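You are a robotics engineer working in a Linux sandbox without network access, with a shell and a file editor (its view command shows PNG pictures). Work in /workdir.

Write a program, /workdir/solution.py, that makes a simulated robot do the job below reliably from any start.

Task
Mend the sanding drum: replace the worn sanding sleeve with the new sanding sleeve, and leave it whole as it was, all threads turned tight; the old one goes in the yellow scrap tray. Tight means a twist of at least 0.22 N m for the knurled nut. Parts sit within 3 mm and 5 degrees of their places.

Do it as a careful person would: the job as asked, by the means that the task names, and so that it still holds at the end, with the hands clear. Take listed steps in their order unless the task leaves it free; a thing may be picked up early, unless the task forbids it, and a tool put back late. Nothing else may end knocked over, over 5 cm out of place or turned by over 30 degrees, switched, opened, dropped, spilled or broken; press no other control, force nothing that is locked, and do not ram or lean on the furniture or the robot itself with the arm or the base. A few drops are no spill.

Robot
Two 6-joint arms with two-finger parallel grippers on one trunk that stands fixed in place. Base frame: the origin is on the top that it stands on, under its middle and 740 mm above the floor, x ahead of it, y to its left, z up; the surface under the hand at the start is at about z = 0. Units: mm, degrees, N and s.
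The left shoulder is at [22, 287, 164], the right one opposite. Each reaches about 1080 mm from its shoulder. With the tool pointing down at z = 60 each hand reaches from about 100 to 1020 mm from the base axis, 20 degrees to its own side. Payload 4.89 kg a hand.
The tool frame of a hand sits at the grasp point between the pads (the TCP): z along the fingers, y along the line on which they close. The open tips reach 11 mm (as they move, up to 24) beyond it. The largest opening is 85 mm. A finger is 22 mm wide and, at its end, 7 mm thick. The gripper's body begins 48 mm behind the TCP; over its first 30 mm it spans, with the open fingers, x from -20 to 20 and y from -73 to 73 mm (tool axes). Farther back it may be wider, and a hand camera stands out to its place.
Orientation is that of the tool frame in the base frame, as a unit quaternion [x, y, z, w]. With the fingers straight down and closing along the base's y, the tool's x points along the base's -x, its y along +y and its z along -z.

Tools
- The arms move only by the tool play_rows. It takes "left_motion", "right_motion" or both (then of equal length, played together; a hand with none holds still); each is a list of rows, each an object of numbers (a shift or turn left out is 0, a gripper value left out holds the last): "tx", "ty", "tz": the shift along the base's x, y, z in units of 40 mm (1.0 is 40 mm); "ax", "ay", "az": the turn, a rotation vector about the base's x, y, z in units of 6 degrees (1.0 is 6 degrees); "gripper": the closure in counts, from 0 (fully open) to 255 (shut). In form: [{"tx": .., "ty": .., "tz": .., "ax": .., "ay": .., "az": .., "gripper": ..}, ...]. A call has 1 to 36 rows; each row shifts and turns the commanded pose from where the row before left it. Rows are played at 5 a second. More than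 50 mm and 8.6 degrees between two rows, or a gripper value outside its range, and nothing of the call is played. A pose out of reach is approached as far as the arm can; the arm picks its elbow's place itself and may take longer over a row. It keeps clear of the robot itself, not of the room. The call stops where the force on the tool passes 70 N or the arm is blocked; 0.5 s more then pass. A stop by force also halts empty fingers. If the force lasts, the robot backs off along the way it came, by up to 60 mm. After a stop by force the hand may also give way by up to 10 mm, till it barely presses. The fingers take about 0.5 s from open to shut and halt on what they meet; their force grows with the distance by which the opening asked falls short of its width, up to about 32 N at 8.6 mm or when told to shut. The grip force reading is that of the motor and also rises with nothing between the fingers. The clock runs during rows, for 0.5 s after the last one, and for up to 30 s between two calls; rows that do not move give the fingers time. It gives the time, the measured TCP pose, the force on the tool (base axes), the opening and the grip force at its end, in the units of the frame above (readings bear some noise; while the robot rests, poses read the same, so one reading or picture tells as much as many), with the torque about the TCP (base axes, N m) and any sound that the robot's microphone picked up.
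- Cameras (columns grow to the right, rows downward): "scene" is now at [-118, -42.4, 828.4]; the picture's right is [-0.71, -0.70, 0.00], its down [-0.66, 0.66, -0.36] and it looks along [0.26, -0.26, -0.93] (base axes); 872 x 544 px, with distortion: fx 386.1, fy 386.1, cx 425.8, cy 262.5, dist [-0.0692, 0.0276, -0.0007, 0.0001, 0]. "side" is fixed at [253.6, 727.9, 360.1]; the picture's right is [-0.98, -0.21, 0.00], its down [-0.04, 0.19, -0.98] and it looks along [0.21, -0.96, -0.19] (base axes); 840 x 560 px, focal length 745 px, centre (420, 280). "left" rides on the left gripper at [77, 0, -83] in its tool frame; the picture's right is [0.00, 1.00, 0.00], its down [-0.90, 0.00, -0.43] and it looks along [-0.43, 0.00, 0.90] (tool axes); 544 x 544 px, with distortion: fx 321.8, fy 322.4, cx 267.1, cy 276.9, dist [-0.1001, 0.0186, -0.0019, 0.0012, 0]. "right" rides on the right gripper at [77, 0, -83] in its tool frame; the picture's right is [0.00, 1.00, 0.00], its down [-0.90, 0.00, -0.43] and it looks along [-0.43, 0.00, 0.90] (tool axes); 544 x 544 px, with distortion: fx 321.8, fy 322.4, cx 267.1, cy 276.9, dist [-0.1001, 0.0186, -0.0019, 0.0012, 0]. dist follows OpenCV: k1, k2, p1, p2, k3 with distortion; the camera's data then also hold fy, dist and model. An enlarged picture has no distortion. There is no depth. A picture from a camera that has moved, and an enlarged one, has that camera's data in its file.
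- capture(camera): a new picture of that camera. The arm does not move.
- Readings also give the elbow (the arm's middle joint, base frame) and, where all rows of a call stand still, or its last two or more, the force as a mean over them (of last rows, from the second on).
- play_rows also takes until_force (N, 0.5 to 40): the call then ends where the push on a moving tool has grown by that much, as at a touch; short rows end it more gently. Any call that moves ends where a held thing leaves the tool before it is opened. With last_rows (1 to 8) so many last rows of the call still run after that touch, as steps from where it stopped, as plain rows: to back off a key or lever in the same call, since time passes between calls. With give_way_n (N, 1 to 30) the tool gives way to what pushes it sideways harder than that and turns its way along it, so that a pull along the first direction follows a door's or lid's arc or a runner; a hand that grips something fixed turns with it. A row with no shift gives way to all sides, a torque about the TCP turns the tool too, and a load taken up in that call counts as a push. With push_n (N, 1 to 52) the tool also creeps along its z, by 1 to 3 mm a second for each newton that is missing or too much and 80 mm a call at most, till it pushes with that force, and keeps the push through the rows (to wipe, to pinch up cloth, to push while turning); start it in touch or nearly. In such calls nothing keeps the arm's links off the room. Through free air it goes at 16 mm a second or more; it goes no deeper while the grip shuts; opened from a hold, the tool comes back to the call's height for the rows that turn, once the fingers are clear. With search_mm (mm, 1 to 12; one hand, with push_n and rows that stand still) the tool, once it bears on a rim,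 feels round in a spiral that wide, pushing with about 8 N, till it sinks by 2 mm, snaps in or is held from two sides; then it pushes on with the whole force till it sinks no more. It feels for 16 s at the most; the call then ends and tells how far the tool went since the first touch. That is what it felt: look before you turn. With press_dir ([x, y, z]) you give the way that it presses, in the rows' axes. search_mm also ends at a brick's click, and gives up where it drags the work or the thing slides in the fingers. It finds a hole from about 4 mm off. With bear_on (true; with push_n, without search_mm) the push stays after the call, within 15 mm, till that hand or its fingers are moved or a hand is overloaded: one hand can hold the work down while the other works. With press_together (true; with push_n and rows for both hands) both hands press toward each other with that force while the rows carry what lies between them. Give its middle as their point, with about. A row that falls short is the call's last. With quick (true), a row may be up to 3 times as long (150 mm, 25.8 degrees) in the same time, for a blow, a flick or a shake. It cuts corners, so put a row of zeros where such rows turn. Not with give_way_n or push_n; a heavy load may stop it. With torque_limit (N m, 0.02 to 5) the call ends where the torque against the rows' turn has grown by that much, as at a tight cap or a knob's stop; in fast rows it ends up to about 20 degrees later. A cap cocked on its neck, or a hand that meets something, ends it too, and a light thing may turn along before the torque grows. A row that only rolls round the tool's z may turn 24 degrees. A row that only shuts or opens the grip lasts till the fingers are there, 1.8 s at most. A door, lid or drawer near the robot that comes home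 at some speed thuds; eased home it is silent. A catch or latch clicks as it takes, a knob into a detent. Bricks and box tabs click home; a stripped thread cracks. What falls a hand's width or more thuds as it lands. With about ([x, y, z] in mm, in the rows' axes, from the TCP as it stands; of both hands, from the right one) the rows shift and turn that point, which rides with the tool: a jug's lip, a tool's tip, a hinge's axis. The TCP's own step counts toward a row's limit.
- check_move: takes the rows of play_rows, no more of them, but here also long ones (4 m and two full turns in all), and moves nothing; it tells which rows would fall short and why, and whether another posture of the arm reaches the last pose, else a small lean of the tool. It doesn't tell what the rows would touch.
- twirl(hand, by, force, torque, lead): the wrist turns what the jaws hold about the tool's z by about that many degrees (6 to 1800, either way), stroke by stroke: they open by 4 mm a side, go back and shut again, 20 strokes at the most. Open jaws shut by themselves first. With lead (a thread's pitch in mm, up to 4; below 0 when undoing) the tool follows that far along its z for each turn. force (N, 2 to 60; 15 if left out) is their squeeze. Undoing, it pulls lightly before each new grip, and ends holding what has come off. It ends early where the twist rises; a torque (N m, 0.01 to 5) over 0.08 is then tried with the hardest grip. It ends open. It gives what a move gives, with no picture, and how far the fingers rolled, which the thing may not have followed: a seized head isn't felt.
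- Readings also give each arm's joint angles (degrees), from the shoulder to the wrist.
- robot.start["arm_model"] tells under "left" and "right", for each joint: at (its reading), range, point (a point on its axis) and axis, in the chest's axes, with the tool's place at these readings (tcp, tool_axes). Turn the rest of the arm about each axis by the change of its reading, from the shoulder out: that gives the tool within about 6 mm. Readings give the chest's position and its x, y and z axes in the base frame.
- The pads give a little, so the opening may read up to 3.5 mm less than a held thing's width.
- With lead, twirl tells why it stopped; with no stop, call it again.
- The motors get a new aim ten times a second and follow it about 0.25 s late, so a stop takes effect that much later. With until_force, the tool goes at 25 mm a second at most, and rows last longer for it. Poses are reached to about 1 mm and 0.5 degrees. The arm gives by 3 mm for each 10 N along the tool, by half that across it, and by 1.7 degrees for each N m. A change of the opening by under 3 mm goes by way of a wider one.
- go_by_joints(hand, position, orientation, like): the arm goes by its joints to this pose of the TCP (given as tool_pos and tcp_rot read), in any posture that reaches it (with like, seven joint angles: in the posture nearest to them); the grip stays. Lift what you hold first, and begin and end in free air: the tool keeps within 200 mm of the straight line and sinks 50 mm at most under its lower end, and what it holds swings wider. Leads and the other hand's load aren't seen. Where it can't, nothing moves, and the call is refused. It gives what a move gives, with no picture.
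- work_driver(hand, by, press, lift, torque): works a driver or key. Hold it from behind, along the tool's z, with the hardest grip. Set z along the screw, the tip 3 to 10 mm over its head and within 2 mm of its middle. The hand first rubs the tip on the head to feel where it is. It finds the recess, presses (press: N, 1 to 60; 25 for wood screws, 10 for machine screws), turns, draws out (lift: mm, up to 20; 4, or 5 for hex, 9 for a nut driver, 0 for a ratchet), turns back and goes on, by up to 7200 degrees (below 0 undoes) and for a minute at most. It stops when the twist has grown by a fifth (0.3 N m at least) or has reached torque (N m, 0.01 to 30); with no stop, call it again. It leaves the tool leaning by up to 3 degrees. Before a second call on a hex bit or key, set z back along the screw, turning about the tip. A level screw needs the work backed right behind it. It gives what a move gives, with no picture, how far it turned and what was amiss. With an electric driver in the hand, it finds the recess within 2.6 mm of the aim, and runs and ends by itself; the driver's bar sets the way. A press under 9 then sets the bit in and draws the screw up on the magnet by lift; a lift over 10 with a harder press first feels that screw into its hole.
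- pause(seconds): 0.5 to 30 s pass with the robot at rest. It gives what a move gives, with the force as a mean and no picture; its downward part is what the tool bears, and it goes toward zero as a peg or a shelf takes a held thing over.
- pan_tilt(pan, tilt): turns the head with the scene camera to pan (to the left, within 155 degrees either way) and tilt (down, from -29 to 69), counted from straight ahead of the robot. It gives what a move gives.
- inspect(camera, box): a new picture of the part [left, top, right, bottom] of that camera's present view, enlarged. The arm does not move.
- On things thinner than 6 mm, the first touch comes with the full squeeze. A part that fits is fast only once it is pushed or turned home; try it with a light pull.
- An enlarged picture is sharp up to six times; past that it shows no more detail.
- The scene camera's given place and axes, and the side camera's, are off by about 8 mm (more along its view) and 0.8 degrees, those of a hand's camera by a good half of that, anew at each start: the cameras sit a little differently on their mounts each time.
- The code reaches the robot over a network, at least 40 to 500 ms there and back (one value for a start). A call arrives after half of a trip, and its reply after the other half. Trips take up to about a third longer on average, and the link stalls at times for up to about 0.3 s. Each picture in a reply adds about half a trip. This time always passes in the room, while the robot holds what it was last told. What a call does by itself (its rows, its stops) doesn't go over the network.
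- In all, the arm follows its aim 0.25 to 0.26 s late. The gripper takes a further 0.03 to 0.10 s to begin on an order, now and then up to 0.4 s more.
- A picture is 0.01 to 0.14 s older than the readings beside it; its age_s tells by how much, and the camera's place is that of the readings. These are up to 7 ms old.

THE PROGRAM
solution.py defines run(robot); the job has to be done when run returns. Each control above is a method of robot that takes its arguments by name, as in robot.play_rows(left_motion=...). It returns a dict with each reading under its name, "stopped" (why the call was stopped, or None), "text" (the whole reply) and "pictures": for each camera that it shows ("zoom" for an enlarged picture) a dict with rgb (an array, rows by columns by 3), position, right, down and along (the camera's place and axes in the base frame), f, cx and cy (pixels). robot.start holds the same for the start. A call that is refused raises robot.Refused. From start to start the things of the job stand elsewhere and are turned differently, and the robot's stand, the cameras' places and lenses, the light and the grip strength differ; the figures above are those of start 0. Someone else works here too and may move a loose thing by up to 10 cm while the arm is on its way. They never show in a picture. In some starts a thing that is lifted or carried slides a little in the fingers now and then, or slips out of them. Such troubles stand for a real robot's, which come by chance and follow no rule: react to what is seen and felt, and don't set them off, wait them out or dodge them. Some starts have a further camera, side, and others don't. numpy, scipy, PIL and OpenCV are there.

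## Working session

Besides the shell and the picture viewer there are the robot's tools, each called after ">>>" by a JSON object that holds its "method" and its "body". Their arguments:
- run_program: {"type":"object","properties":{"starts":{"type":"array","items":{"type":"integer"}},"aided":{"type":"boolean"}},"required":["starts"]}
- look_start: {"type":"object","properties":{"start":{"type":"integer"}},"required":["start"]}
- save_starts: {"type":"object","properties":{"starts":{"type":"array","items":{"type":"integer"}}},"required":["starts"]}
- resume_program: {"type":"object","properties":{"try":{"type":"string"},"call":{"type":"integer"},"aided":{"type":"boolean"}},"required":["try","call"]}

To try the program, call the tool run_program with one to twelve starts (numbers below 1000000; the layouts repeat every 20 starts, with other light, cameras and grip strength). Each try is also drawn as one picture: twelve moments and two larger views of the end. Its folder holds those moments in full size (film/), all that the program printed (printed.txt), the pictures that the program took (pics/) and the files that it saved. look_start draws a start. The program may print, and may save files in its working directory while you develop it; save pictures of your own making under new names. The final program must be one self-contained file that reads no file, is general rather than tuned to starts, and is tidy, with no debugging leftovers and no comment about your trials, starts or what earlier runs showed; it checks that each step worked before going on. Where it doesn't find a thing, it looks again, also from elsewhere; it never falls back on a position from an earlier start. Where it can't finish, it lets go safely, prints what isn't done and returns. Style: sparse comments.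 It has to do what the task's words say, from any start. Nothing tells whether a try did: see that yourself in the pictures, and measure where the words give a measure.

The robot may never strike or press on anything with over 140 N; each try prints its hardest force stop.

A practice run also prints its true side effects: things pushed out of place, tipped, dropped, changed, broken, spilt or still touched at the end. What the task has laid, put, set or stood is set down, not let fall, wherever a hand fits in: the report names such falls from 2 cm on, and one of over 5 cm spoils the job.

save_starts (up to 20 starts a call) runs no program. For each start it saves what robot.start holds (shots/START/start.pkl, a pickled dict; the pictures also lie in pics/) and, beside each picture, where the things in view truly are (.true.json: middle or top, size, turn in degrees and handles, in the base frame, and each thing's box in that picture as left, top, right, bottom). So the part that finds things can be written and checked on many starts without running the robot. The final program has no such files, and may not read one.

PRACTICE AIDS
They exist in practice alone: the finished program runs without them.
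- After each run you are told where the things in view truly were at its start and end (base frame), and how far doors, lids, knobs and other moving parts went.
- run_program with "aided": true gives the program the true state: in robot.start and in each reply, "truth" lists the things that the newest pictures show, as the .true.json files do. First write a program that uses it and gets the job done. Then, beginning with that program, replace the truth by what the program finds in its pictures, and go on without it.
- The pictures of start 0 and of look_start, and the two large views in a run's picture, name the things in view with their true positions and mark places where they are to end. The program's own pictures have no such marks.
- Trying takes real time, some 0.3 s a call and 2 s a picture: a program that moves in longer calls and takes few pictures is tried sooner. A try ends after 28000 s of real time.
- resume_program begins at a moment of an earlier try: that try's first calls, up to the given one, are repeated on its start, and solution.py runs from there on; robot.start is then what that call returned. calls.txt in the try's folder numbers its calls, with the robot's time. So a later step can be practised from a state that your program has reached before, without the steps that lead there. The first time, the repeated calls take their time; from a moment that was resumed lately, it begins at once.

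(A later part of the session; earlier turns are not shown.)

View /workdir/v/a.png

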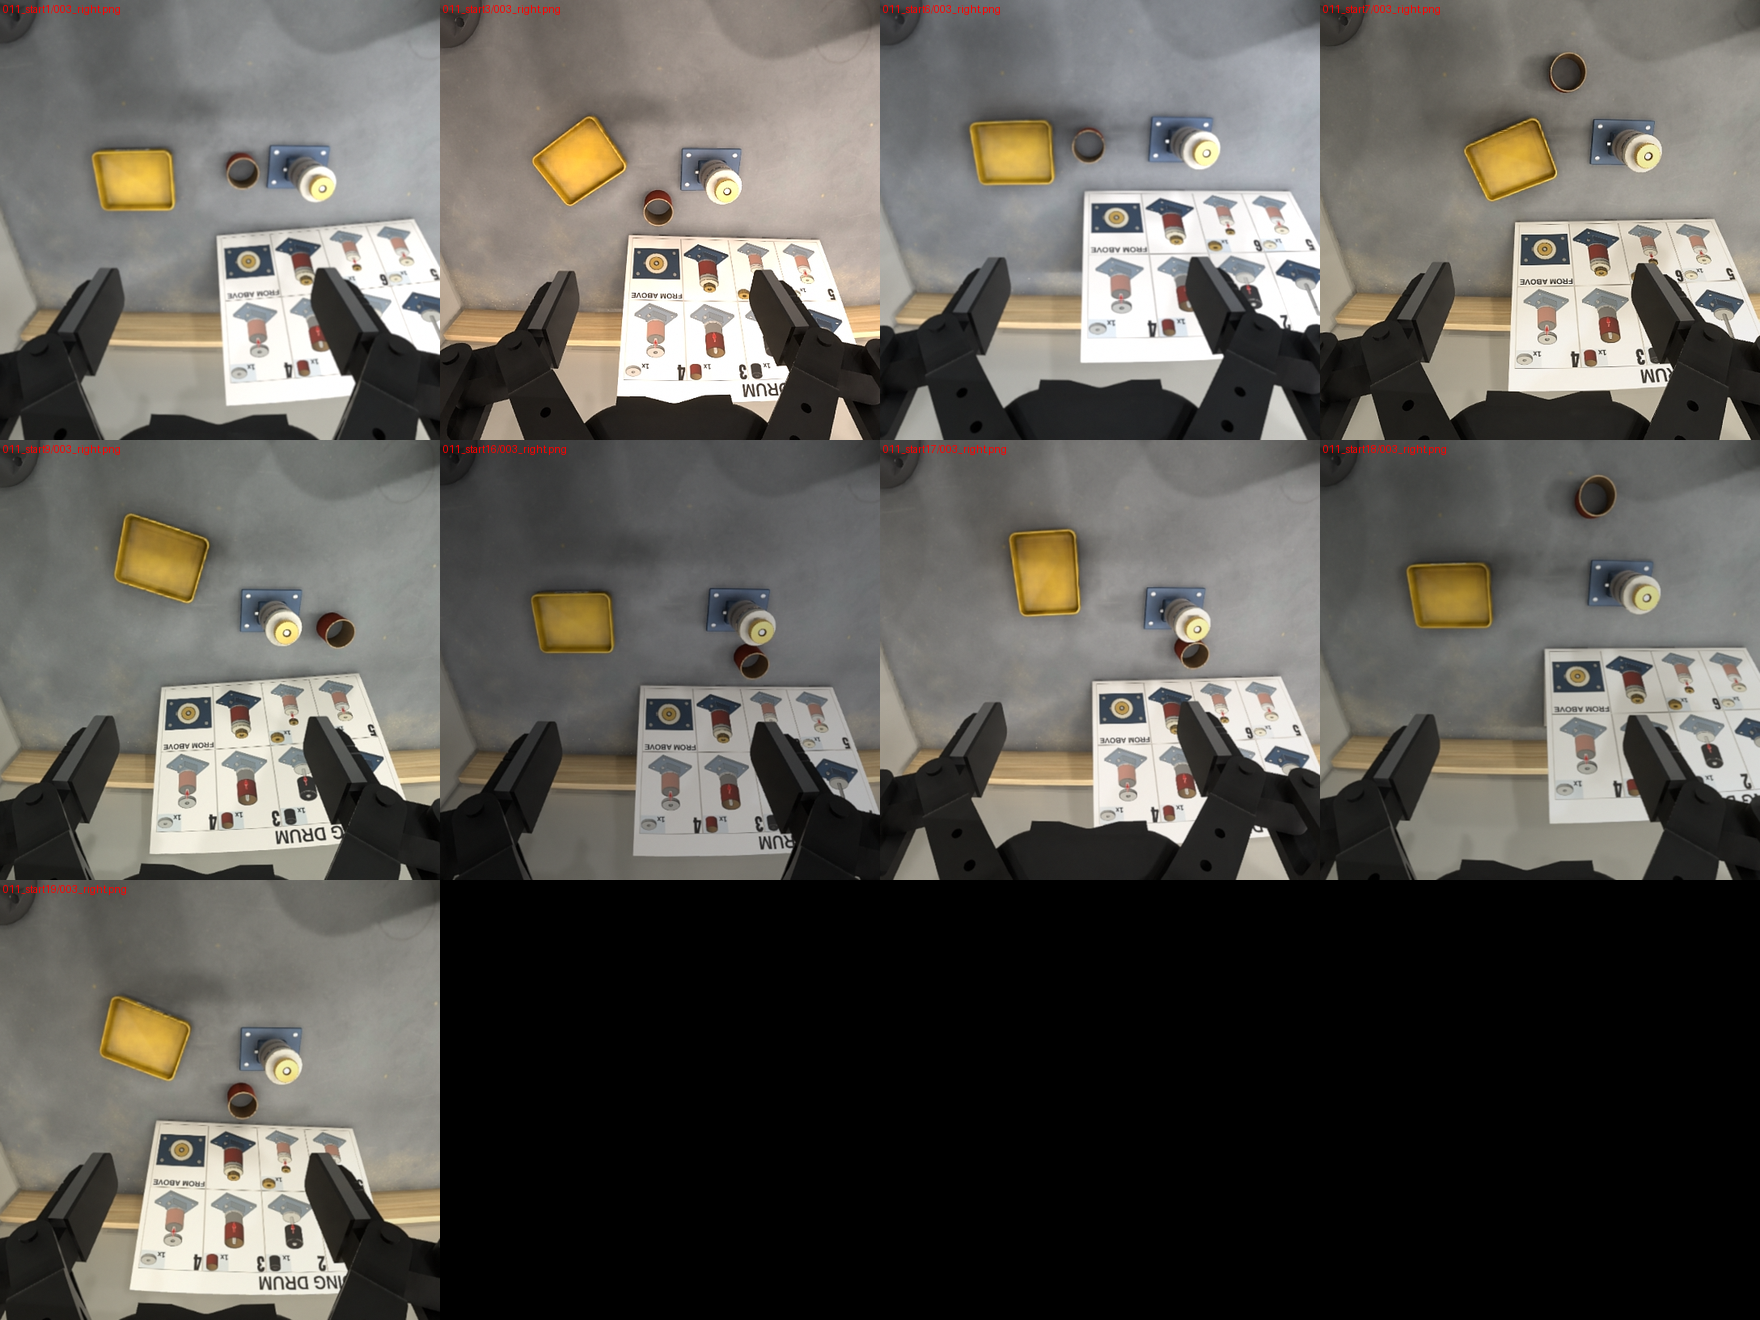

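```bash
cd /workdir; mkdir -p src; cat > src/vis.py <<'EOF'
class View:
    """One picture, with the camera's mounting error taken out."""

    def __init__(self, pic, mount=np.zeros(6)):
        self.pic = pic
        self.rgb = np.ascontiguousarray(pic["rgb"])
        axes = np.array([pic["right"], pic["down"], pic["along"]], float).T
        self.origin = np.array(pic["position"], float) + axes @ mount[:3]
        self.axes = axes @ Rot.from_rotvec(np.radians(mount[3:])).as_matrix()
        self.focal = np.array([pic["f"], pic.get("fy", pic["f"])], float)
        self.middle = np.array([pic["cx"], pic["cy"]], float)
        self.dist = np.array(pic.get("dist", np.zeros(5)), float)

    def project(self, points):
        c = (np.asarray(points, float) - self.origin) @ self.axes
        depth = np.maximum(c[..., 2], 1e-3)
        x, y = c[..., 0] / depth, c[..., 1] / depth
        r2 = np.minimum(x * x + y * y, 2.0)
        k1, k2, p1, p2, k3 = self.dist
        gain = 1 + r2 * (k1 + r2 * (k2 + r2 * k3))
        u = x * gain + 2 * p1 * x * y + p2 * (r2 + 2 * x * x)
        v = y * gain + 2 * p2 * x * y + p1 * (r2 + 2 * y * y)
        return np.stack([u, v], -1) * self.focal + self.middle

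    def on_plane(self, pixels, z):
        """Where the rays through these pixels meet the level plane z."""
        k = np.array([[self.focal[0], 0, self.middle[0]], [0, self.focal[1], self.middle[1]], [0, 0, 1]])
        flat = cv2.undistortPoints(np.asarray(pixels, float).reshape(-1, 1, 2), k, self.dist)[:, 0]
        rays = np.c_[flat, np.ones(len(flat))] @ self.axes.T
        return self.origin[:2] + rays[:, :2] * ((z - self.origin[2]) / rays[:, 2:])

    def sample(self, points):
        uv = self.project(points).astype(np.float32)
        uv = np.clip(uv, -10, 10000).reshape((-1, 1, 2) if uv.ndim == 2 else uv.shape)
        height, width = self.rgb.shape[:2]
        seen = (uv[..., 0] > 1) & (uv[..., 0] < width - 2) & (uv[..., 1] > 1) & (uv[..., 1] < height - 2)
        colour = cv2.remap(self.rgb.astype(np.float32), uv, None, cv2.INTER_LINEAR, borderMode=cv2.BORDER_REPLICATE)
        return colour.reshape(*points.shape[:-1], 3), seen.reshape(points.shape[:-1])

    def pixel_size(self, point):
        return float((np.asarray(point) - self.origin) @ self.axes[:, 2] / self.focal[0])


def level_grid(centre, z, half, step):
    ticks = np.arange(-int(half / step), int(half / step) + 1) * step
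    x, y = np.meshgrid(centre[0] + ticks, centre[1] + ticks, indexing="ij")
    return np.stack([x, y, np.full_like(x, z)], -1)


def circle(centre, z, radius, count=72):
    a = np.linspace(0, 2 * np.pi, count, endpoint=False)
    return np.c_[centre[0] + radius * np.cos(a), centre[1] + radius * np.sin(a), np.full(count, z)]


def ring_scores(view, rings, z, centre, reach, step):
    """For each place near the centre: how well edges there follow the rings (radius, depth below z, weight)."""
    total = 0
    for radius, depth, weight in rings:
        margin = int(radius / step) + 4
        grid = level_grid(centre, z - depth, (int(reach / step) + margin + 0.5) * step, step)
        colour, seen = view.sample(grid)
        colour = cv2.GaussianBlur(np.log(colour + 25), (0, 0), 0.9)
        gx = cv2.Sobel(colour, cv2.CV_32F, 0, 1, scale=1 / 8)
        gy = cv2.Sobel(colour, cv2.CV_32F, 1, 0, scale=1 / 8)
        power = (gx * gx + gy * gy).mean(2)
        damp = seen / (power + 0.012 ** 2) * np.sqrt(power / (cv2.dilate(power, np.ones((5, 5))) + 1e-9))
        x, y = np.mgrid[-margin:margin + 1, -margin:margin + 1]
        band = np.exp(-0.5 * ((np.hypot(x, y) - radius / step) / 0.7) ** 2)
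        angle = 2 * np.arctan2(y, x)
        score = cv2.filter2D((gx * gx - gy * gy).mean(2) * damp, -1, band * np.cos(angle) / band.sum())
        score += cv2.filter2D(2 * (gx * gy).mean(2) * damp, -1, band * np.sin(angle) / band.sum())
        total = total + weight * score[margin:-margin, margin:-margin]
    return total / sum(ring[2] for ring in rings), grid[margin:-margin, margin:-margin, :2]


def ring_peaks(view, rings, z, centre, reach, step=None, count=1):
    step = step or max(view.pixel_size([*centre, z]), 0.25, reach / 200)
    score, grid = ring_scores(view, rings, z, centre, reach, step)
    peaks = np.argwhere((score == cv2.dilate(score, np.ones((9, 9))))[1:-1, 1:-1]) + 1
    found = []
    for i, j in sorted(peaks, key=lambda p: -score[p[0], p[1]])[:count]:
        lines = (score[i - 1:i + 2, j], score[i, j - 1:j + 2])
        shift = [0.5 * (c - a) / max(2 * b - a - c, 1e-9) for a, b, c in lines]
        found.append((grid[i, j] + step * np.array(shift), float(score[i, j])))
    return found
EOF
cat > src/head.py <<'EOF'
import cv2
import numpy as np
from scipy.optimize import least_squares
from scipy.spatial.transform import Rotation as Rot
EOF
cat > t_cal.py <<'EOF'
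import pickle,glob,sys
exec(open('src/head.py').read()+open('src/vis.py').read())
STACK=[(26.6,18.3,1),(16.4,0.3,1),(5.4,0.0,0.7)]
for s in [0,1,3,4,6,7,8,9,16,17,18,19]:
    T,out=pickle.load(open(f'runs/011_start{s}/cal.pkl','rb'))
    st=pickle.load(open(f'shots/{s}/start.pkl','rb')); p=st['pictures']['right']
    c=np.array(T['knurled nut']['centre'][:2])
    pics=[list(q['pictures'].values())[0] for k,q in out[1:]]
    mount=np.zeros(6); cen=c+[2,-3.]
    for it in range(3):
        obs=[];sc=[]
        for pic in pics:
            v=View(pic,mount)
            for ring in STACK:
                xy,score=ring_peaks(v,STACK,131,cen,14 if it==0 else 3)[0]
                if it: xy,score=ring_peaks(v,[ring],131,xy,1.2)[0]
                z=131-ring[1]
                obs.append((pic,v.project([*xy,z]),z)); sc.append(score)
        def res(x):
            r=[(View(pic,x[:6]).on_plane(uv,z)[0]-x[6:])/0.15 for pic,uv,z in obs]
            return np.r_[np.ravel(r),x[:3]/3,x[3:6]/0.4]
        f=least_squares(res,np.r_[mount,cen]); mount,cen=f.x[:6],f.x[6:]
    print(s,'cam off',np.round(p['position']-st['right_tool_pos']),'tilt',round(np.degrees(np.arcsin(p['along'][0])),1),'f',p['f'],'mount',np.round(mount,2),'err',np.round(cen-c,2),'rms',np.round(np.std(f.fun[:-6])*.15,2),np.round(np.array(sc).reshape(-1,3).min(0),2))
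EOF
python3 t_cal.py
```

```text
Traceback (most recent call last):
  File "/workdir/t_cal.py", line 16, in <module>
    if it: xy,score=ring_peaks(v,[ring],131,xy,1.2)[0]
                    ~~~~~~~~~~~~~~~~~~~~~~~~~~~~~~~^^^
IndexError: list index out of range
```

```bash
cd /workdir; cat > t_prof.py <<'EOF'
import pickle,glob,sys
from PIL import Image
exec(open('src/head.py').read()+open('src/vis.py').read())
STACK=[(26.6,18.3,1),(16.4,0.3,1),(5.4,0.0,0.7)]
tiles=[]
for s in [0,1,3,4,6,7,8,9,16,17,18,19]:
    T,out=pickle.load(open(f'runs/011_start{s}/cal.pkl','rb'))
    st=pickle.load(open(f'shots/{s}/start.pkl','rb')); p=st['pictures']['right']
    c=np.array(T['knurled nut']['centre'][:2])
    pics=[list(q['pictures'].values())[0] for k,q in out[1:]]
    mount=np.zeros(6); cen=c+[2,-3.]
    for it in range(3):
        obs=[];sc=[]
        for pic in pics:
            v=View(pic,mount)
            xy,score=ring_peaks(v,STACK,131,cen,14 if it==0 else 3)[0]
            obs.append((pic,v.project([*xy,125]),125)); sc.append(score)
        def res(x):
            r=[(View(pic,x[:6]).on_plane(uv,z)[0]-x[6:])/0.15 for pic,uv,z in obs]
            return np.r_[np.ravel(r),x[:3]/3,x[3:6]/0.4]
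        f=least_squares(res,np.r_[mount,cen]); mount,cen=f.x[:6],f.x[6:]
    print(s,'cam off',np.round(p['position']-st['right_tool_pos']),'tilt',round(np.degrees(np.arcsin(p['along'][0])),1),'f',p['f'],'mount',np.round(mount,1),'err',np.round(cen-c,2),'rms',np.round(np.std(f.fun[:-6])*.15,2),np.round(sc,2))
    if s in (0,1,16):
      for pic in pics:
        v=View(pic,mount); im=v.rgb.copy()
        for r,d,w in STACK:
            for u in v.project(circle(cen,131-d,r,40)): cv2.circle(im,tuple(np.int32(u+.5)),1,(255,0,0),-1)
        tiles.append(cv2.resize(im,(400,400),interpolation=cv2.INTER_AREA))
Image.fromarray(np.vstack([np.hstack(tiles[i:i+4]) for i in (0,4,8)])).save('v/a.png')
EOF
python3 t_prof.py
```

```text
0 cam off [-77.  -1.  84.] tilt 25.5 f 321.8 mount [-4.8  1.5 -1.5  0.3 -0.1  0.1] err [-0.49 -0.65] rms 0.16 [0.46 0.47 0.4  0.42]
1 cam off [-77.   0.  83.] tilt 25.5 f 321.8 mount [-0.2  0.9  2.3 -0.4  0.   0. ] err [-0.4   0.65] rms 0.09 [0.47 0.42 0.42 0.34]
3 cam off [-77.   0.  83.] tilt 25.5 f 321.8 mount [-4.6  0.9 -1.4  0.3  0.4  0.3] err [-0.59  0.48] rms 0.05 [0.46 0.41 0.4  0.43]
4 cam off [-77.   1.  83.] tilt 25.5 f 321.8 mount [-2.3 -0.4  0.6 -0.1 -0.2 -0. ] err [0.11 1.03] rms 0.06 [0.47 0.52 0.48 0.51]
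6 cam off [-76.  -0.  84.] tilt 25.5 f 321.8 mount [-1.3  6.1 -1.5 -0.1  0.2  0.1] err [ 0.71 -0.23] rms 0.05 [0.53 0.57 0.51 0.57]
7 cam off [-77.  -1.  83.] tilt 25.5 f 321.8 mount [-2.8  3.6 -1.1 -0.  -0.2 -0. ] err [ 0.08 -0.77] rms 0.06 [0.44 0.5  0.44 0.49]
8 cam off [-77.   1.  83.] tilt 25.5 f 321.8 mount [ 1.  -1.   0.2  0.1 -0.1 -0.1] err [-0.16  1.01] rms 0.06 [0.52 0.53 0.51 0.54]
9 cam off [-77.   1.  84.] tilt 25.5 f 321.8 mount [ 2.2 -2.2  3.1 -0.3  0.1  0. ] err [-0.18  1.15] rms 0.07 [0.43 0.52 0.45 0.47]
16 cam off [-77.  -0.  83.] tilt 25.5 f 321.8 mount [ 0.5 -4.2  4.7 -0.4 -0.2 -0.1] err [-0.67 -0.25] rms 0.04 [0.46 0.47 0.42 0.44]
17 cam off [-78.   0.  84.] tilt 25.6 f 321.8 mount [ 1.9  4.5 -3.3  0.3  0.2  0.1] err [-0.27  0.3 ] rms 0.11 [0.59 0.5  0.49 0.53]
18 cam off [-78.   1.  84.] tilt 25.5 f 321.8 mount [ 2.3 -1.4  2.  -0.2  0.  -0. ] err [-0.69  0.69] rms 0.06 [0.48 0.53 0.49 0.5 ]
19 cam off [-78.  -0.  84.] tilt 25.5 f 321.8 mount [ 1.4 -0.6  2.  -0.1  0.4  0.1] err [-0.42  0.38] rms 0.21 [0.38 0.34 0.35 0.32]
```

View /workdir/v/a.png

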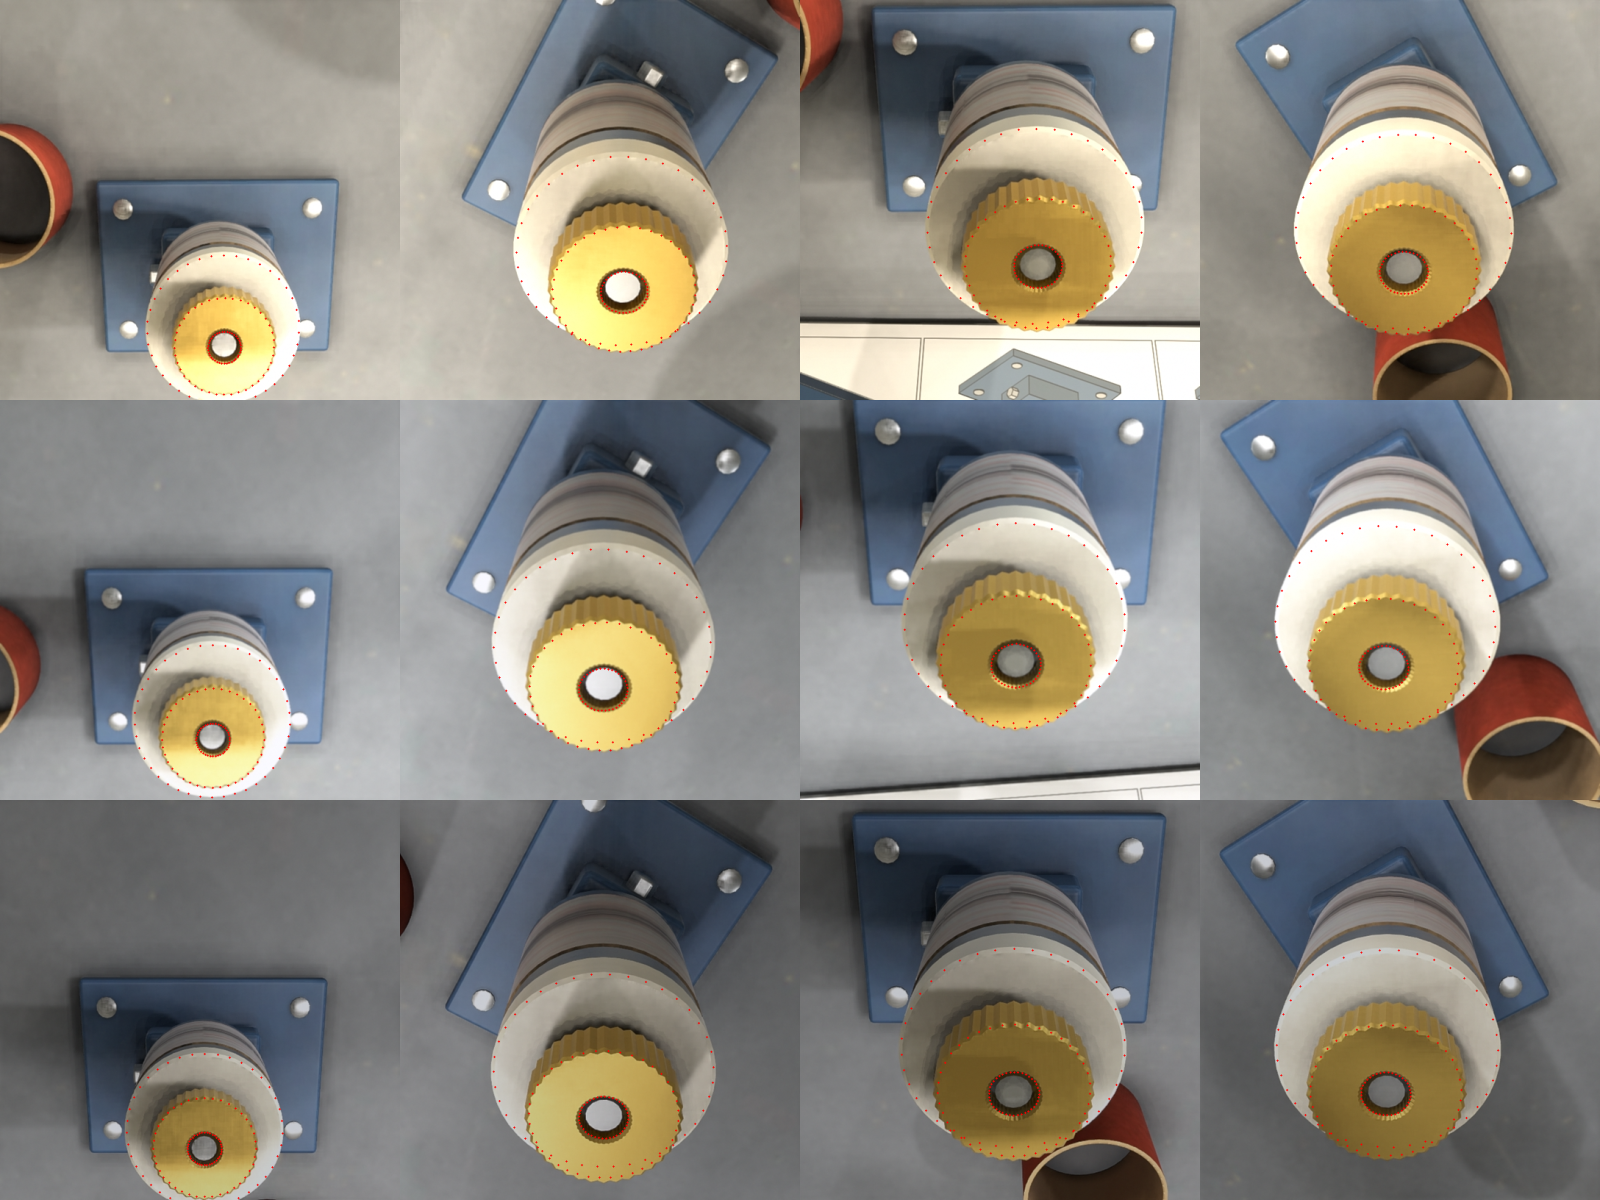

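```bash
cd /workdir; cat > t_off.py <<'EOF'
import pickle,re
exec(open('src/head.py').read())
DOWN=Rot.from_quat([0,1,0,0])
np.set_printoptions(suppress=True,precision=2)
for s in [0,4,6,17,9]:
    T,out=pickle.load(open(f'runs/011_start{s}/cal.pkl','rb'))
    st=pickle.load(open(f'shots/{s}/start.pkl','rb')); p=st['pictures']['right']
    L=[l for l in open(f'runs/011_start{s}/printed.txt') if ' p=' in l]
    P=[np.array(re.search(r'p=(\S+) (\S+) (\S+) e=(\S+) (\S+) (\S+)',l).groups(),float) for l in L]
    P=[np.r_[st['right_tool_pos'],0,0,0],P[1],P[2],P[4],P[5],P[6]]
    pics=[p]+[list(q['pictures'].values())[0] for k,q in out]
    print(s)
    for x,pic in zip(P,pics):
        R=Rot.from_euler('xyz',x[3:],degrees=True)*DOWN
        A=np.array([pic['right'],pic['down'],pic['along']]).T
        a=np.radians(25.5); N=np.array([[0,1,0],[-np.cos(a),0,-np.sin(a)],[-np.sin(a),0,np.cos(a)]]).T
        Rc=Rot.from_matrix(A@N.T)
        print('  ',pic['position']-x[:3]-R.apply([77,0,-83]),pic['position']-x[:3]-Rc.apply([77,0,-83]),np.degrees((Rc*R.inv()).as_rotvec()))
EOF
python3 t_off.py
```

```text
0
   [-0.3 -0.6  0.5] [-0.29 -0.58  0.51] [ 0.   -0.01  0.01]
   [-0.1 -0.8  0.8] [-0.09 -0.82  0.81] [-0.   -0.   -0.01]
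   [ 0.  -0.8  0.6] [ 0.02 -0.77  0.62] [-0.   -0.01  0.02]
   [-0.39 -0.6   0.34] [-0.29 -0.66  0.24] [-0.04 -0.07  0.  ]
   [-0.26 -0.7   0.63] [-0.18 -0.59  0.7 ] [ 0.02 -0.05  0.06]
   [-0.45 -0.43  0.57] [-0.31 -0.5   0.56] [-0.03 -0.07  0.03]
4
   [0.3 0.7 0.4] [0.29 0.86 0.39] [-0.    0.01  0.12]
   [0.2  0.69 0.3 ] [0.2  0.89 0.3 ] [0.11 0.   0.04]
   [0.1  0.79 0.2 ] [0.1  0.97 0.2 ] [0.1  0.   0.02]
   [-0.1   0.64  0.43] [-0.03  0.86  0.58] [ 0.13 -0.01 -0.05]
   [0.59 0.62 0.47] [0.57 0.92 0.45] [0.1  0.01 0.12]
   [0.04 0.47 0.73] [0.13 0.53 0.64] [ 0.07 -0.02  0.06]
6
   [ 1.1 -0.4  0.8] [ 1.11 -0.34  0.81] [ 0.05 -0.01 -0.  ]
   [ 1.2 -0.3  0.7] [ 1.2 -0.2  0.7] [ 0.07  0.   -0.01]
   [ 0.9 -0.6  0.7] [ 0.88 -0.48  0.68] [0.07 0.01 0.01]
   [ 0.44 -0.37  0.44] [ 0.48 -0.32  0.46] [ 0.05 -0.04  0.02]
   [ 0.64 -0.1   0.53] [0.67 0.1  0.55] [ 0.11 -0.01  0.04]
   [ 0.38 -0.46  0.57] [ 0.58 -0.4   0.43] [ 0.07 -0.09  0.06]
17
   [-0.7  0.2  0.7] [-0.52  0.08  0.86] [-0.   -0.12 -0.09]
   [-0.26  0.2   0.33] [-0.25  0.05  0.34] [-0.03 -0.   -0.09]
   [-0.4  0.5  0.5] [-0.26  0.4   0.63] [-0.02 -0.09 -0.06]
   [-0.66  0.33  0.14] [-0.42  0.52  0.18] [ 0.06 -0.03 -0.17]
   [-0.47  0.47  0.6 ] [-0.45  0.44  0.62] [ 0.02 -0.01 -0.04]
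   [-0.98  0.3   0.63] [-0.75  0.2   0.61] [-0.08 -0.17 -0.02]
9
   [0.  0.6 0.9] [-0.01  0.68  0.89] [0.03 0.01 0.03]
   [0.1 1.1 0.6] [0.09 1.14 0.59] [0.01 0.01 0.02]
   [-0.1  0.9  0.5] [-0.12  0.96  0.48] [0.02 0.01 0.02]
   [-0.07  1.17  0.74] [-0.17  1.16  0.77] [ 0.05 -0.02  0.11]
   [0.09 0.97 0.77] [0.11 1.09 0.79] [ 0.02 -0.01  0.07]
   [-0.1   0.87  0.37] [-0.04  0.84  0.36] [0.01 0.01 0.06]
```

```bash
cd /workdir; grep -v "##" runs/010_start2/printed.txt | grep -o "^[a-z_]* *\({[^}]*}\)\? *err\|t=[0-9.]* p=[^F]*" | paste - - | awk '{e=$(NF-2)" "$(NF-1); gsub("e=","",e); split(e,a," "); if ((a[1]-p1)^2+(a[2]-p2)^2>0.1) print; p1=a[1]; p2=a[2]}' | cut -c1-140
```

```text
play_ {'push_n': 6, 'search_mm': 4} err	t=180.3 p=350.0 31.6 86.0 e=-0.5 0.1 -0.1 
play_ {'push_n': 6, 'search_mm': 4} err	t=193.4 p=349.9 32.2 98.9 e=-0.8 -3.0 0.0 
play_ {'push_n': 6, 'search_mm': 4} err	t=205.1 p=349.4 31.6 115.5 e=1.0 -4.5 0.2 
play_ {'until_force': 4} err	t=211.4 p=346.8 32.1 141.5 e=0.4 -5.0 0.2 
play_ {'push_n': 6, 'search_mm': 4} err	t=215.7 p=348.8 31.4 120.4 e=1.7 -2.4 0.7 
play_ {'push_n': 6, 'search_mm': 4} err	t=304.0 p=349.3 31.7 122.7 e=1.4 -1.8 0.7 
play_  err	t=366.7 p=349.4 31.8 143.8 e=1.5 -2.2 -130.0 
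twirl {'hand': 'right', 'by': 1080, 'force': 15, 'torque': 0.35, 'lead': 1.25} err	t=447.6 p=350.0 32.4 137.4 e=-0.8 1.5 30.8 
```

```bash
cd /workdir; cat > src/head.py <<'EOF'
"""Replace the worn sleeve of the sanding drum, with the right hand and its camera."""
from collections import namedtuple

import cv2
import numpy as np
from scipy.optimize import least_squares
from scipy.spatial.transform import Rotation as Rot

DOWN = Rot.from_quat([0, 1, 0, 0])

# seat: height of the underside on the drum; hold: height of the TCP over the underside;
# rings: round edges seen from above, as (radius, depth below the top, weight)
Part = namedtuple("Part", "name radius height seat hold rings")
SLEEVE_RINGS = ((27.4, 0.0, 1.0), (25.6, 0.0, 1.0))
NUT = Part("knurled nut", 17.0, 18.0, 113.0, 27.0, ((16.5, 0.3, 1.0), (5.4, 0.0, 0.7)))
DISC = Part("guide disc", 27.0, 12.0, 101.0, 22.5, ((26.6, 0.3, 1.0), (5.8, 0.3, 0.5)))
PLATE = Part("pressure plate", 26.5, 9.0, 92.0, 21.8, ((26.1, 0.3, 1.0), (5.8, 0.3, 0.5)))
WORN = Part("worn sleeve", 27.5, 49.0, 42.0, 48.0, SLEEVE_RINGS)
NEW = Part("new sleeve", 27.5, 49.0, 42.0, 48.0, SLEEVE_RINGS)
SLEEVES = (WORN, NEW)

STACK_RINGS = NUT.rings + ((26.6, 18.3, 1.0),)
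STACK_TOP = NUT.seat + NUT.height
SPINDLE_TOP = 129.0
RUBBER_TOP = 92.0
TRAY_FLOOR = 4.0
PITCH = 1.5
TIGHT = 0.4
STROKE = 330.0
LEAFLET_LEAN = np.radians(22)


class Trouble(Exception):
    """A step did not work."""


class Slipped(Trouble):
    """The part has left the fingers."""
EOF
cat > src/scene.py <<'EOF'
def hue_sat_val(colour, grey):
    """Colours judged against the grey of the bench, whose value becomes 1."""
    scaled = (np.asarray(colour, np.float32) / grey).astype(np.float32)
    hsv = cv2.cvtColor(scaled.reshape(-1, 1, 3), cv2.COLOR_RGB2HSV).reshape(scaled.shape)
    return hsv[..., 0], hsv[..., 1], hsv[..., 2]


def blobs(view, mask, z):
    """Outlines of the mask's patches on the level z, the largest first."""
    mask = cv2.morphologyEx(mask.astype(np.uint8), cv2.MORPH_OPEN, np.ones((3, 3)))
    found = []
    for contour in cv2.findContours(mask, cv2.RETR_EXTERNAL, cv2.CHAIN_APPROX_NONE)[0]:
        if len(contour) > 20:
            pixels = contour[:, 0]
            outline = view.on_plane(pixels, z).astype(np.float32)
            whole = pixels.min() > 1 and (pixels.max(0) < np.array(mask.shape[::-1]) - 2).all()
            if np.abs(outline).max() < 900:
                found.append((cv2.contourArea(outline), outline, whole))
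    return sorted(found, key=lambda blob: -blob[0])


def box_of(outline):
    """Middle, half sides (the longer first) and the direction of the longer one."""
    centre, sides, angle = cv2.minAreaRect(outline)
    if sides[0] < sides[1]:
        sides, angle = sides[::-1], angle + 90
    return np.array(centre), np.array(sides) / 2, (angle + 90) % 180 - 90


def find_tray(view, grey):
    hue, sat, val = hue_sat_val(view.rgb, grey)
    for area, outline, whole in blobs(view, (hue > 36) & (hue < 62) & (sat > 0.55) & (val > 0.3), 22):
        centre, half, angle = box_of(outline)
        if whole and area > 6000 and 55 < half[0] < 90 and 42 < half[1] < 72:
            return Block(centre, half, angle, 0, 30)
    return None


def find_leaflet(view):
    """The foot of the leaflet is a long straight step from the bench up to white."""
    step, best = 3.0, (0, None)
    grid = level_grid((0, 0), 0, 480, step)
    for angle in np.arange(-24, 24.1, 1.5):
        points = Rot.from_euler("z", angle, degrees=True).apply(grid[80:-80].reshape(-1, 3)) + [480, 0, 0]
        points = points.reshape(-1, grid.shape[1], 3)
        colour, seen = view.sample(points)
        white = np.log(np.maximum(colour.min(2), 0.6 * np.median(view.rgb)))
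        rise = np.clip(white[2:] - white[:-2], 0, 0.4) * (seen[2:] & seen[:-2])
        score = cv2.blur(rise, (int(400 / step), 1), borderType=cv2.BORDER_CONSTANT)
        i, j = np.unravel_index(score.argmax(), score.shape)
        if score[i, j] > best[0]:
            j = int(np.flatnonzero(score[i] > 0.95 * score[i, j]).mean())
            best = (score[i].max(), Leaflet(points[i + 1, j, :2], angle))
    return best[1] if best[0] > 0.16 else None


def find_bases(view, grey):
    hue, sat, val = hue_sat_val(view.rgb, grey)
    found = blobs(view, (hue > 195) & (hue < 240) & (sat > 0.27) & (val > 0.2), 8)
    boxes = [box_of(outline) for area, outline, _ in found if area > 2500]
    return [Block(centre, half, angle, 0, 10) for centre, half, angle in boxes if 40 < half[0] < 75]


def looks_like(view, grey, part, xy, top):
    """Whether the colours of a round thing suit the part."""
    if part in SLEEVES:
        hue, sat, _ = hue_sat_val(view.sample(circle(xy, top, 26.5))[0], grey)
        rim = np.mean(((hue < 50) | (hue > 345)) & (sat > 0.15))
        wall = np.vstack([circle(xy, top - depth, 27.5) for depth in (12, 25, 38)])
        facing = wall[((view.origin - wall)[:, :2] * (wall[:, :2] - xy)).sum(1) > 27.5 * 25]
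        if len(facing) < 12:
            return rim > 0.6
        hue, sat, _ = hue_sat_val(view.sample(facing)[0], grey)
        red = np.mean(((hue < 20) | (hue > 340)) & (sat > 0.45))
        return rim > 0.6 and (red > 0.3) == (part is NEW)
    face = np.vstack([circle(xy, top, part.radius * share) for share in (0.55, 0.8)])
    hue, sat, val = (np.median(c) for c in hue_sat_val(view.sample(face)[0], grey))
    brass = 30 < hue < 70 and sat > 0.3
    return brass if part is NUT else not brass and val > 0.4


class Block(namedtuple("Block", "centre half angle rounding top")):
    """An upright box or cylinder on the bench."""

    def gap(self, points):
        turn = Rot.from_euler("z", self.angle, degrees=True).as_matrix()[:2, :2]
        q = np.abs((points[..., :2] - self.centre) @ turn) - self.half
        side = np.linalg.norm(np.maximum(q, 0), axis=-1) + np.minimum(q.max(-1), 0) - self.rounding
        over = points[..., 2] - self.top
        return np.hypot(np.maximum(side, 0), np.maximum(over, 0)) + np.minimum(np.maximum(side, over), 0)


class Leaflet(namedtuple("Leaflet", "foot angle")):
    """A board that leans away from the robot."""

    def gap(self, points):
        turn = Rot.from_euler("z", self.angle, degrees=True).as_matrix()[:2, :2]
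        q = (points[..., :2] - self.foot) @ turn
        front = points[..., 2] * np.sin(LEAFLET_LEAN) - q[..., 0] * np.cos(LEAFLET_LEAN)
        return np.maximum(np.maximum(front, np.abs(q[..., 1]) - 235), points[..., 2] - 275)


def post(xy, radius, top):
    return Block(np.array(xy, float), np.zeros(2), 0, radius, top)
EOF
cat > t_over.py <<'EOF'
import pickle,time
for f in ('head','vis','scene'): exec(open(f'src/{f}.py').read())
np.set_printoptions(suppress=True,precision=1)
for s in [0,1,3,4,6,7,8,9,16,17,18,19]:
    T,out=pickle.load(open(f'runs/011_start{s}/cal.pkl','rb'))
    t0=time.time()
    v=View(out[0][1]['pictures']['right'])
    grey=np.median(v.rgb[:300].reshape(-1,3),0)
    tray=find_tray(v,grey); lf=find_leaflet(v); bases=find_bases(v,grey)
    tl=T['leaflet']; a=np.radians(tl['yaw']+90); foot=np.array(tl['centre'][:2])-96.5*np.array([np.cos(a),np.sin(a)])
    print(s,'tray',tray and (tray.centre-T['yellow scrap tray']['centre'][:2],tray.half,round((tray.angle-T['yellow scrap tray']['yaw']+90)%180-90)),'leaf',lf and (lf.foot-foot,lf.angle-tl['yaw']-90))
    for b in bases:
        xy,sc=ring_peaks(v,STACK_RINGS,131,b.centre,30)[0]
        print('    base',b.centre-T['knurled nut']['centre'][:2],b.half,round(b.angle),'gap',lf.gap(np.r_[b.centre,0]).round(),xy-T['knurled nut']['centre'][:2],round(sc,2),looks_like(v,grey,NUT,xy,131))
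    pk=ring_peaks(v,NEW.rings,49,(330,-70),330,1.2,count=4)
    print('    sleeve',[(np.round(xy-T['new sanding sleeve']['centre'][:2]).tolist(),round(sc,2),bool(looks_like(v,grey,NEW,xy,49))) for xy,sc in pk],round(time.time()-t0,1))
EOF
python3 t_over.py | sed 's/array//g; s/np.float64//g'
```

```text
0 tray (([0.8, 3.5]), ([73.6, 55. ]), 1) leaf (([0.5, 5.3]), (1.0))
    sleeve [([-0.0, 1.0], 0.5, True), ([-1.0, -7.0], 0.48, False), ([40.0, 121.0], 0.46, False), ([354.0, 9.0], 0.39, False)] 1.2
1 tray (([-5.8, -1.7]), ([72.8, 57.2]), 0) leaf (([-6.3, 17.9]), (-0.5))
    sleeve [([-8.0, -0.0], 0.63, True), ([19.0, 135.0], 0.56, False), ([172.0, 17.0], 0.54, False), ([13.0, 140.0], 0.53, False)] 1.0
3 tray (([-1.8,  1.6]), ([71.8, 54.6]), 0) leaf (([-0.4, -1.7]), (0.5))
    base [ 204.  -100.6] [48.5 36.3] 88 gap -59.0 [ 186.2 -112.6] 0.18 False
    sleeve [([-4.0, -0.0], 0.52, True), ([-18.0, -0.0], 0.48, False), ([-43.0, 115.0], 0.47, False), ([-49.0, 121.0], 0.46, False)] 0.9
4 tray (([0.1, 5.2]), ([74. , 56.7]), 0) leaf (([3. , 7.5]), (-0.5))
    base [205.5 -86. ] [48.6 35.9] -90 gap -62.0 [190.3 -67.5] 0.15 False
    sleeve [([-0.0, 12.0], 0.61, False), ([-1.0, 3.0], 0.55, True), ([135.0, 178.0], 0.55, False), ([132.0, 185.0], 0.52, False)] 0.8
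6 tray (([-5.9,  0.8]), ([71.5, 55.2]), 0) leaf (([-5.5,  3. ]), (0.0))
    base [289.9 337.3] [62.2 20.5] 73 gap 64.0 [280.9 312.5] 0.04 False
    base [-7.7 -3.1] [53.7 37.3] -89 gap 91.0 [-5.7 -2.1] 0.65 False
    sleeve [([5.0, 191.0], 0.57, False), ([-9.0, 0.0], 0.56, False), ([-3.0, 194.0], 0.54, False), ([126.0, 47.0], 0.44, False)] 0.8
7 tray (([-3.4,  1.9]), ([69.9, 55.6]), 0) leaf (([-0.9, -3. ]), (0.5))
    base [-2.8  1.4] [54.5 38.9] 90 gap 145.0 [-2.1  2.1] 0.62 False
    base [ 219.1 -132.6] [48.8 34.1] -90 gap -57.0 [ 206.9 -113. ] 0.18 False
    sleeve [([-1.0, 2.0], 0.55, False), ([117.0, 141.0], 0.5, False), ([124.0, 138.0], 0.5, False), ([-3.0, -7.0], 0.47, False)] 1.3
8 tray (([2.4, 0.4]), ([74.2, 55.2]), 1) leaf (([ 3.1, 21.1]), (0.0))
    base [ 1.5 -0.7] [54.  39.2] -89 gap 118.0 [1.5 0.2] 0.59 False
    sleeve [([4.0, 2.0], 0.51, False), ([4.0, 171.0], 0.5, False), ([10.0, 173.0], 0.49, False), ([425.0, 83.0], 0.33, False)] 1.1
9 tray (([-1.4, -4. ]), ([72. , 56.3]), 0) leaf (([ 3.4, -2. ]), (-0.5))
    base [ 232.3 -166.8] [50.7 39.1] -86 gap -65.0 [ 212.5 -164.5] 0.18 False
    base [-1.9 -2.1] [54.8 38.2] -89 gap 139.0 [ 0.4 -0.8] 0.62 True
    sleeve [([0.0, -2.0], 0.61, True), ([-1.0, -105.0], 0.58, False), ([-6.0, -98.0], 0.55, False), ([172.0, -284.0], 0.48, False)] 1.1
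16 tray (([ 0.1, -3.5]), ([73.5, 57.6]), 0) leaf (([ 4.8, 16.4]), (-0.5))
    base [ 235.7 -120.6] [49.9 40.1] 90 gap -68.0 [ 215.1 -139. ] 0.22 False
    base [-1.4  0.2] [55.4 39.5] -90 gap 154.0 [1.  2.6] 0.6 True
    base [438.9 341.4] [67.  26.5] 67 gap 70.0 [423.7 345.9] 0.16 False
    sleeve [([0.0, 1.0], 0.64, True), ([-65.0, -2.0], 0.54, False), ([112.0, -159.0], 0.53, False), ([-106.0, -53.0], 0.38, False)] 1.2
17 tray (([-1.7, -4.7]), ([69.5, 56. ]), 0) leaf (([-3.9, -5.8]), (0.5))
    base [219.6 -95. ] [48.6 38.4] -87 gap -63.0 [ 199.3 -114.5] 0.16 False
    base [-4.7 -8.9] [53.1 37.9] -90 gap 143.0 [-3.7 -7.3] 0.61 False
    base [388.3 356.2] [61.4 23.7] 74 gap 67.0 [403.9 357.8] 0.08 False
    sleeve [([-8.0, -9.0], 0.49, True), ([-64.0, -15.0], 0.48, False), ([112.0, -143.0], 0.45, False), ([108.0, -135.0], 0.43, False)] 1.2
18 tray (([-1.7, -4.4]), ([73.4, 56.8]), -1) leaf (([3.5, 3.7]), (-1.0))
    base [187.2 -64.8] [50.5 33.4] -88 gap -57.0 [180.7 -90.3] 0.18 False
    base [-0.8 -2.8] [54.6 39. ] 90 gap 118.0 [-0.1 -0.8] 0.62 True
    sleeve [([-0.0, -3.0], 0.61, True), ([149.0, 89.0], 0.58, False), ([142.0, 92.0], 0.54, False), ([291.0, -10.0], 0.47, False)] 1.1
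19 tray (([-2.7, -7.4]), ([71.5, 57.6]), 0) leaf (([ 2.1, -4.6]), (0.0))
    base [ 223.  -181.7] [49.1 38.4] 87 gap -66.0 [ 205.1 -158.5] 0.18 False
    sleeve [([-3.0, -5.0], 0.59, True), ([-68.0, 64.0], 0.58, False), ([-74.0, 70.0], 0.56, False), ([98.0, -126.0], 0.52, False)] 1.0
```

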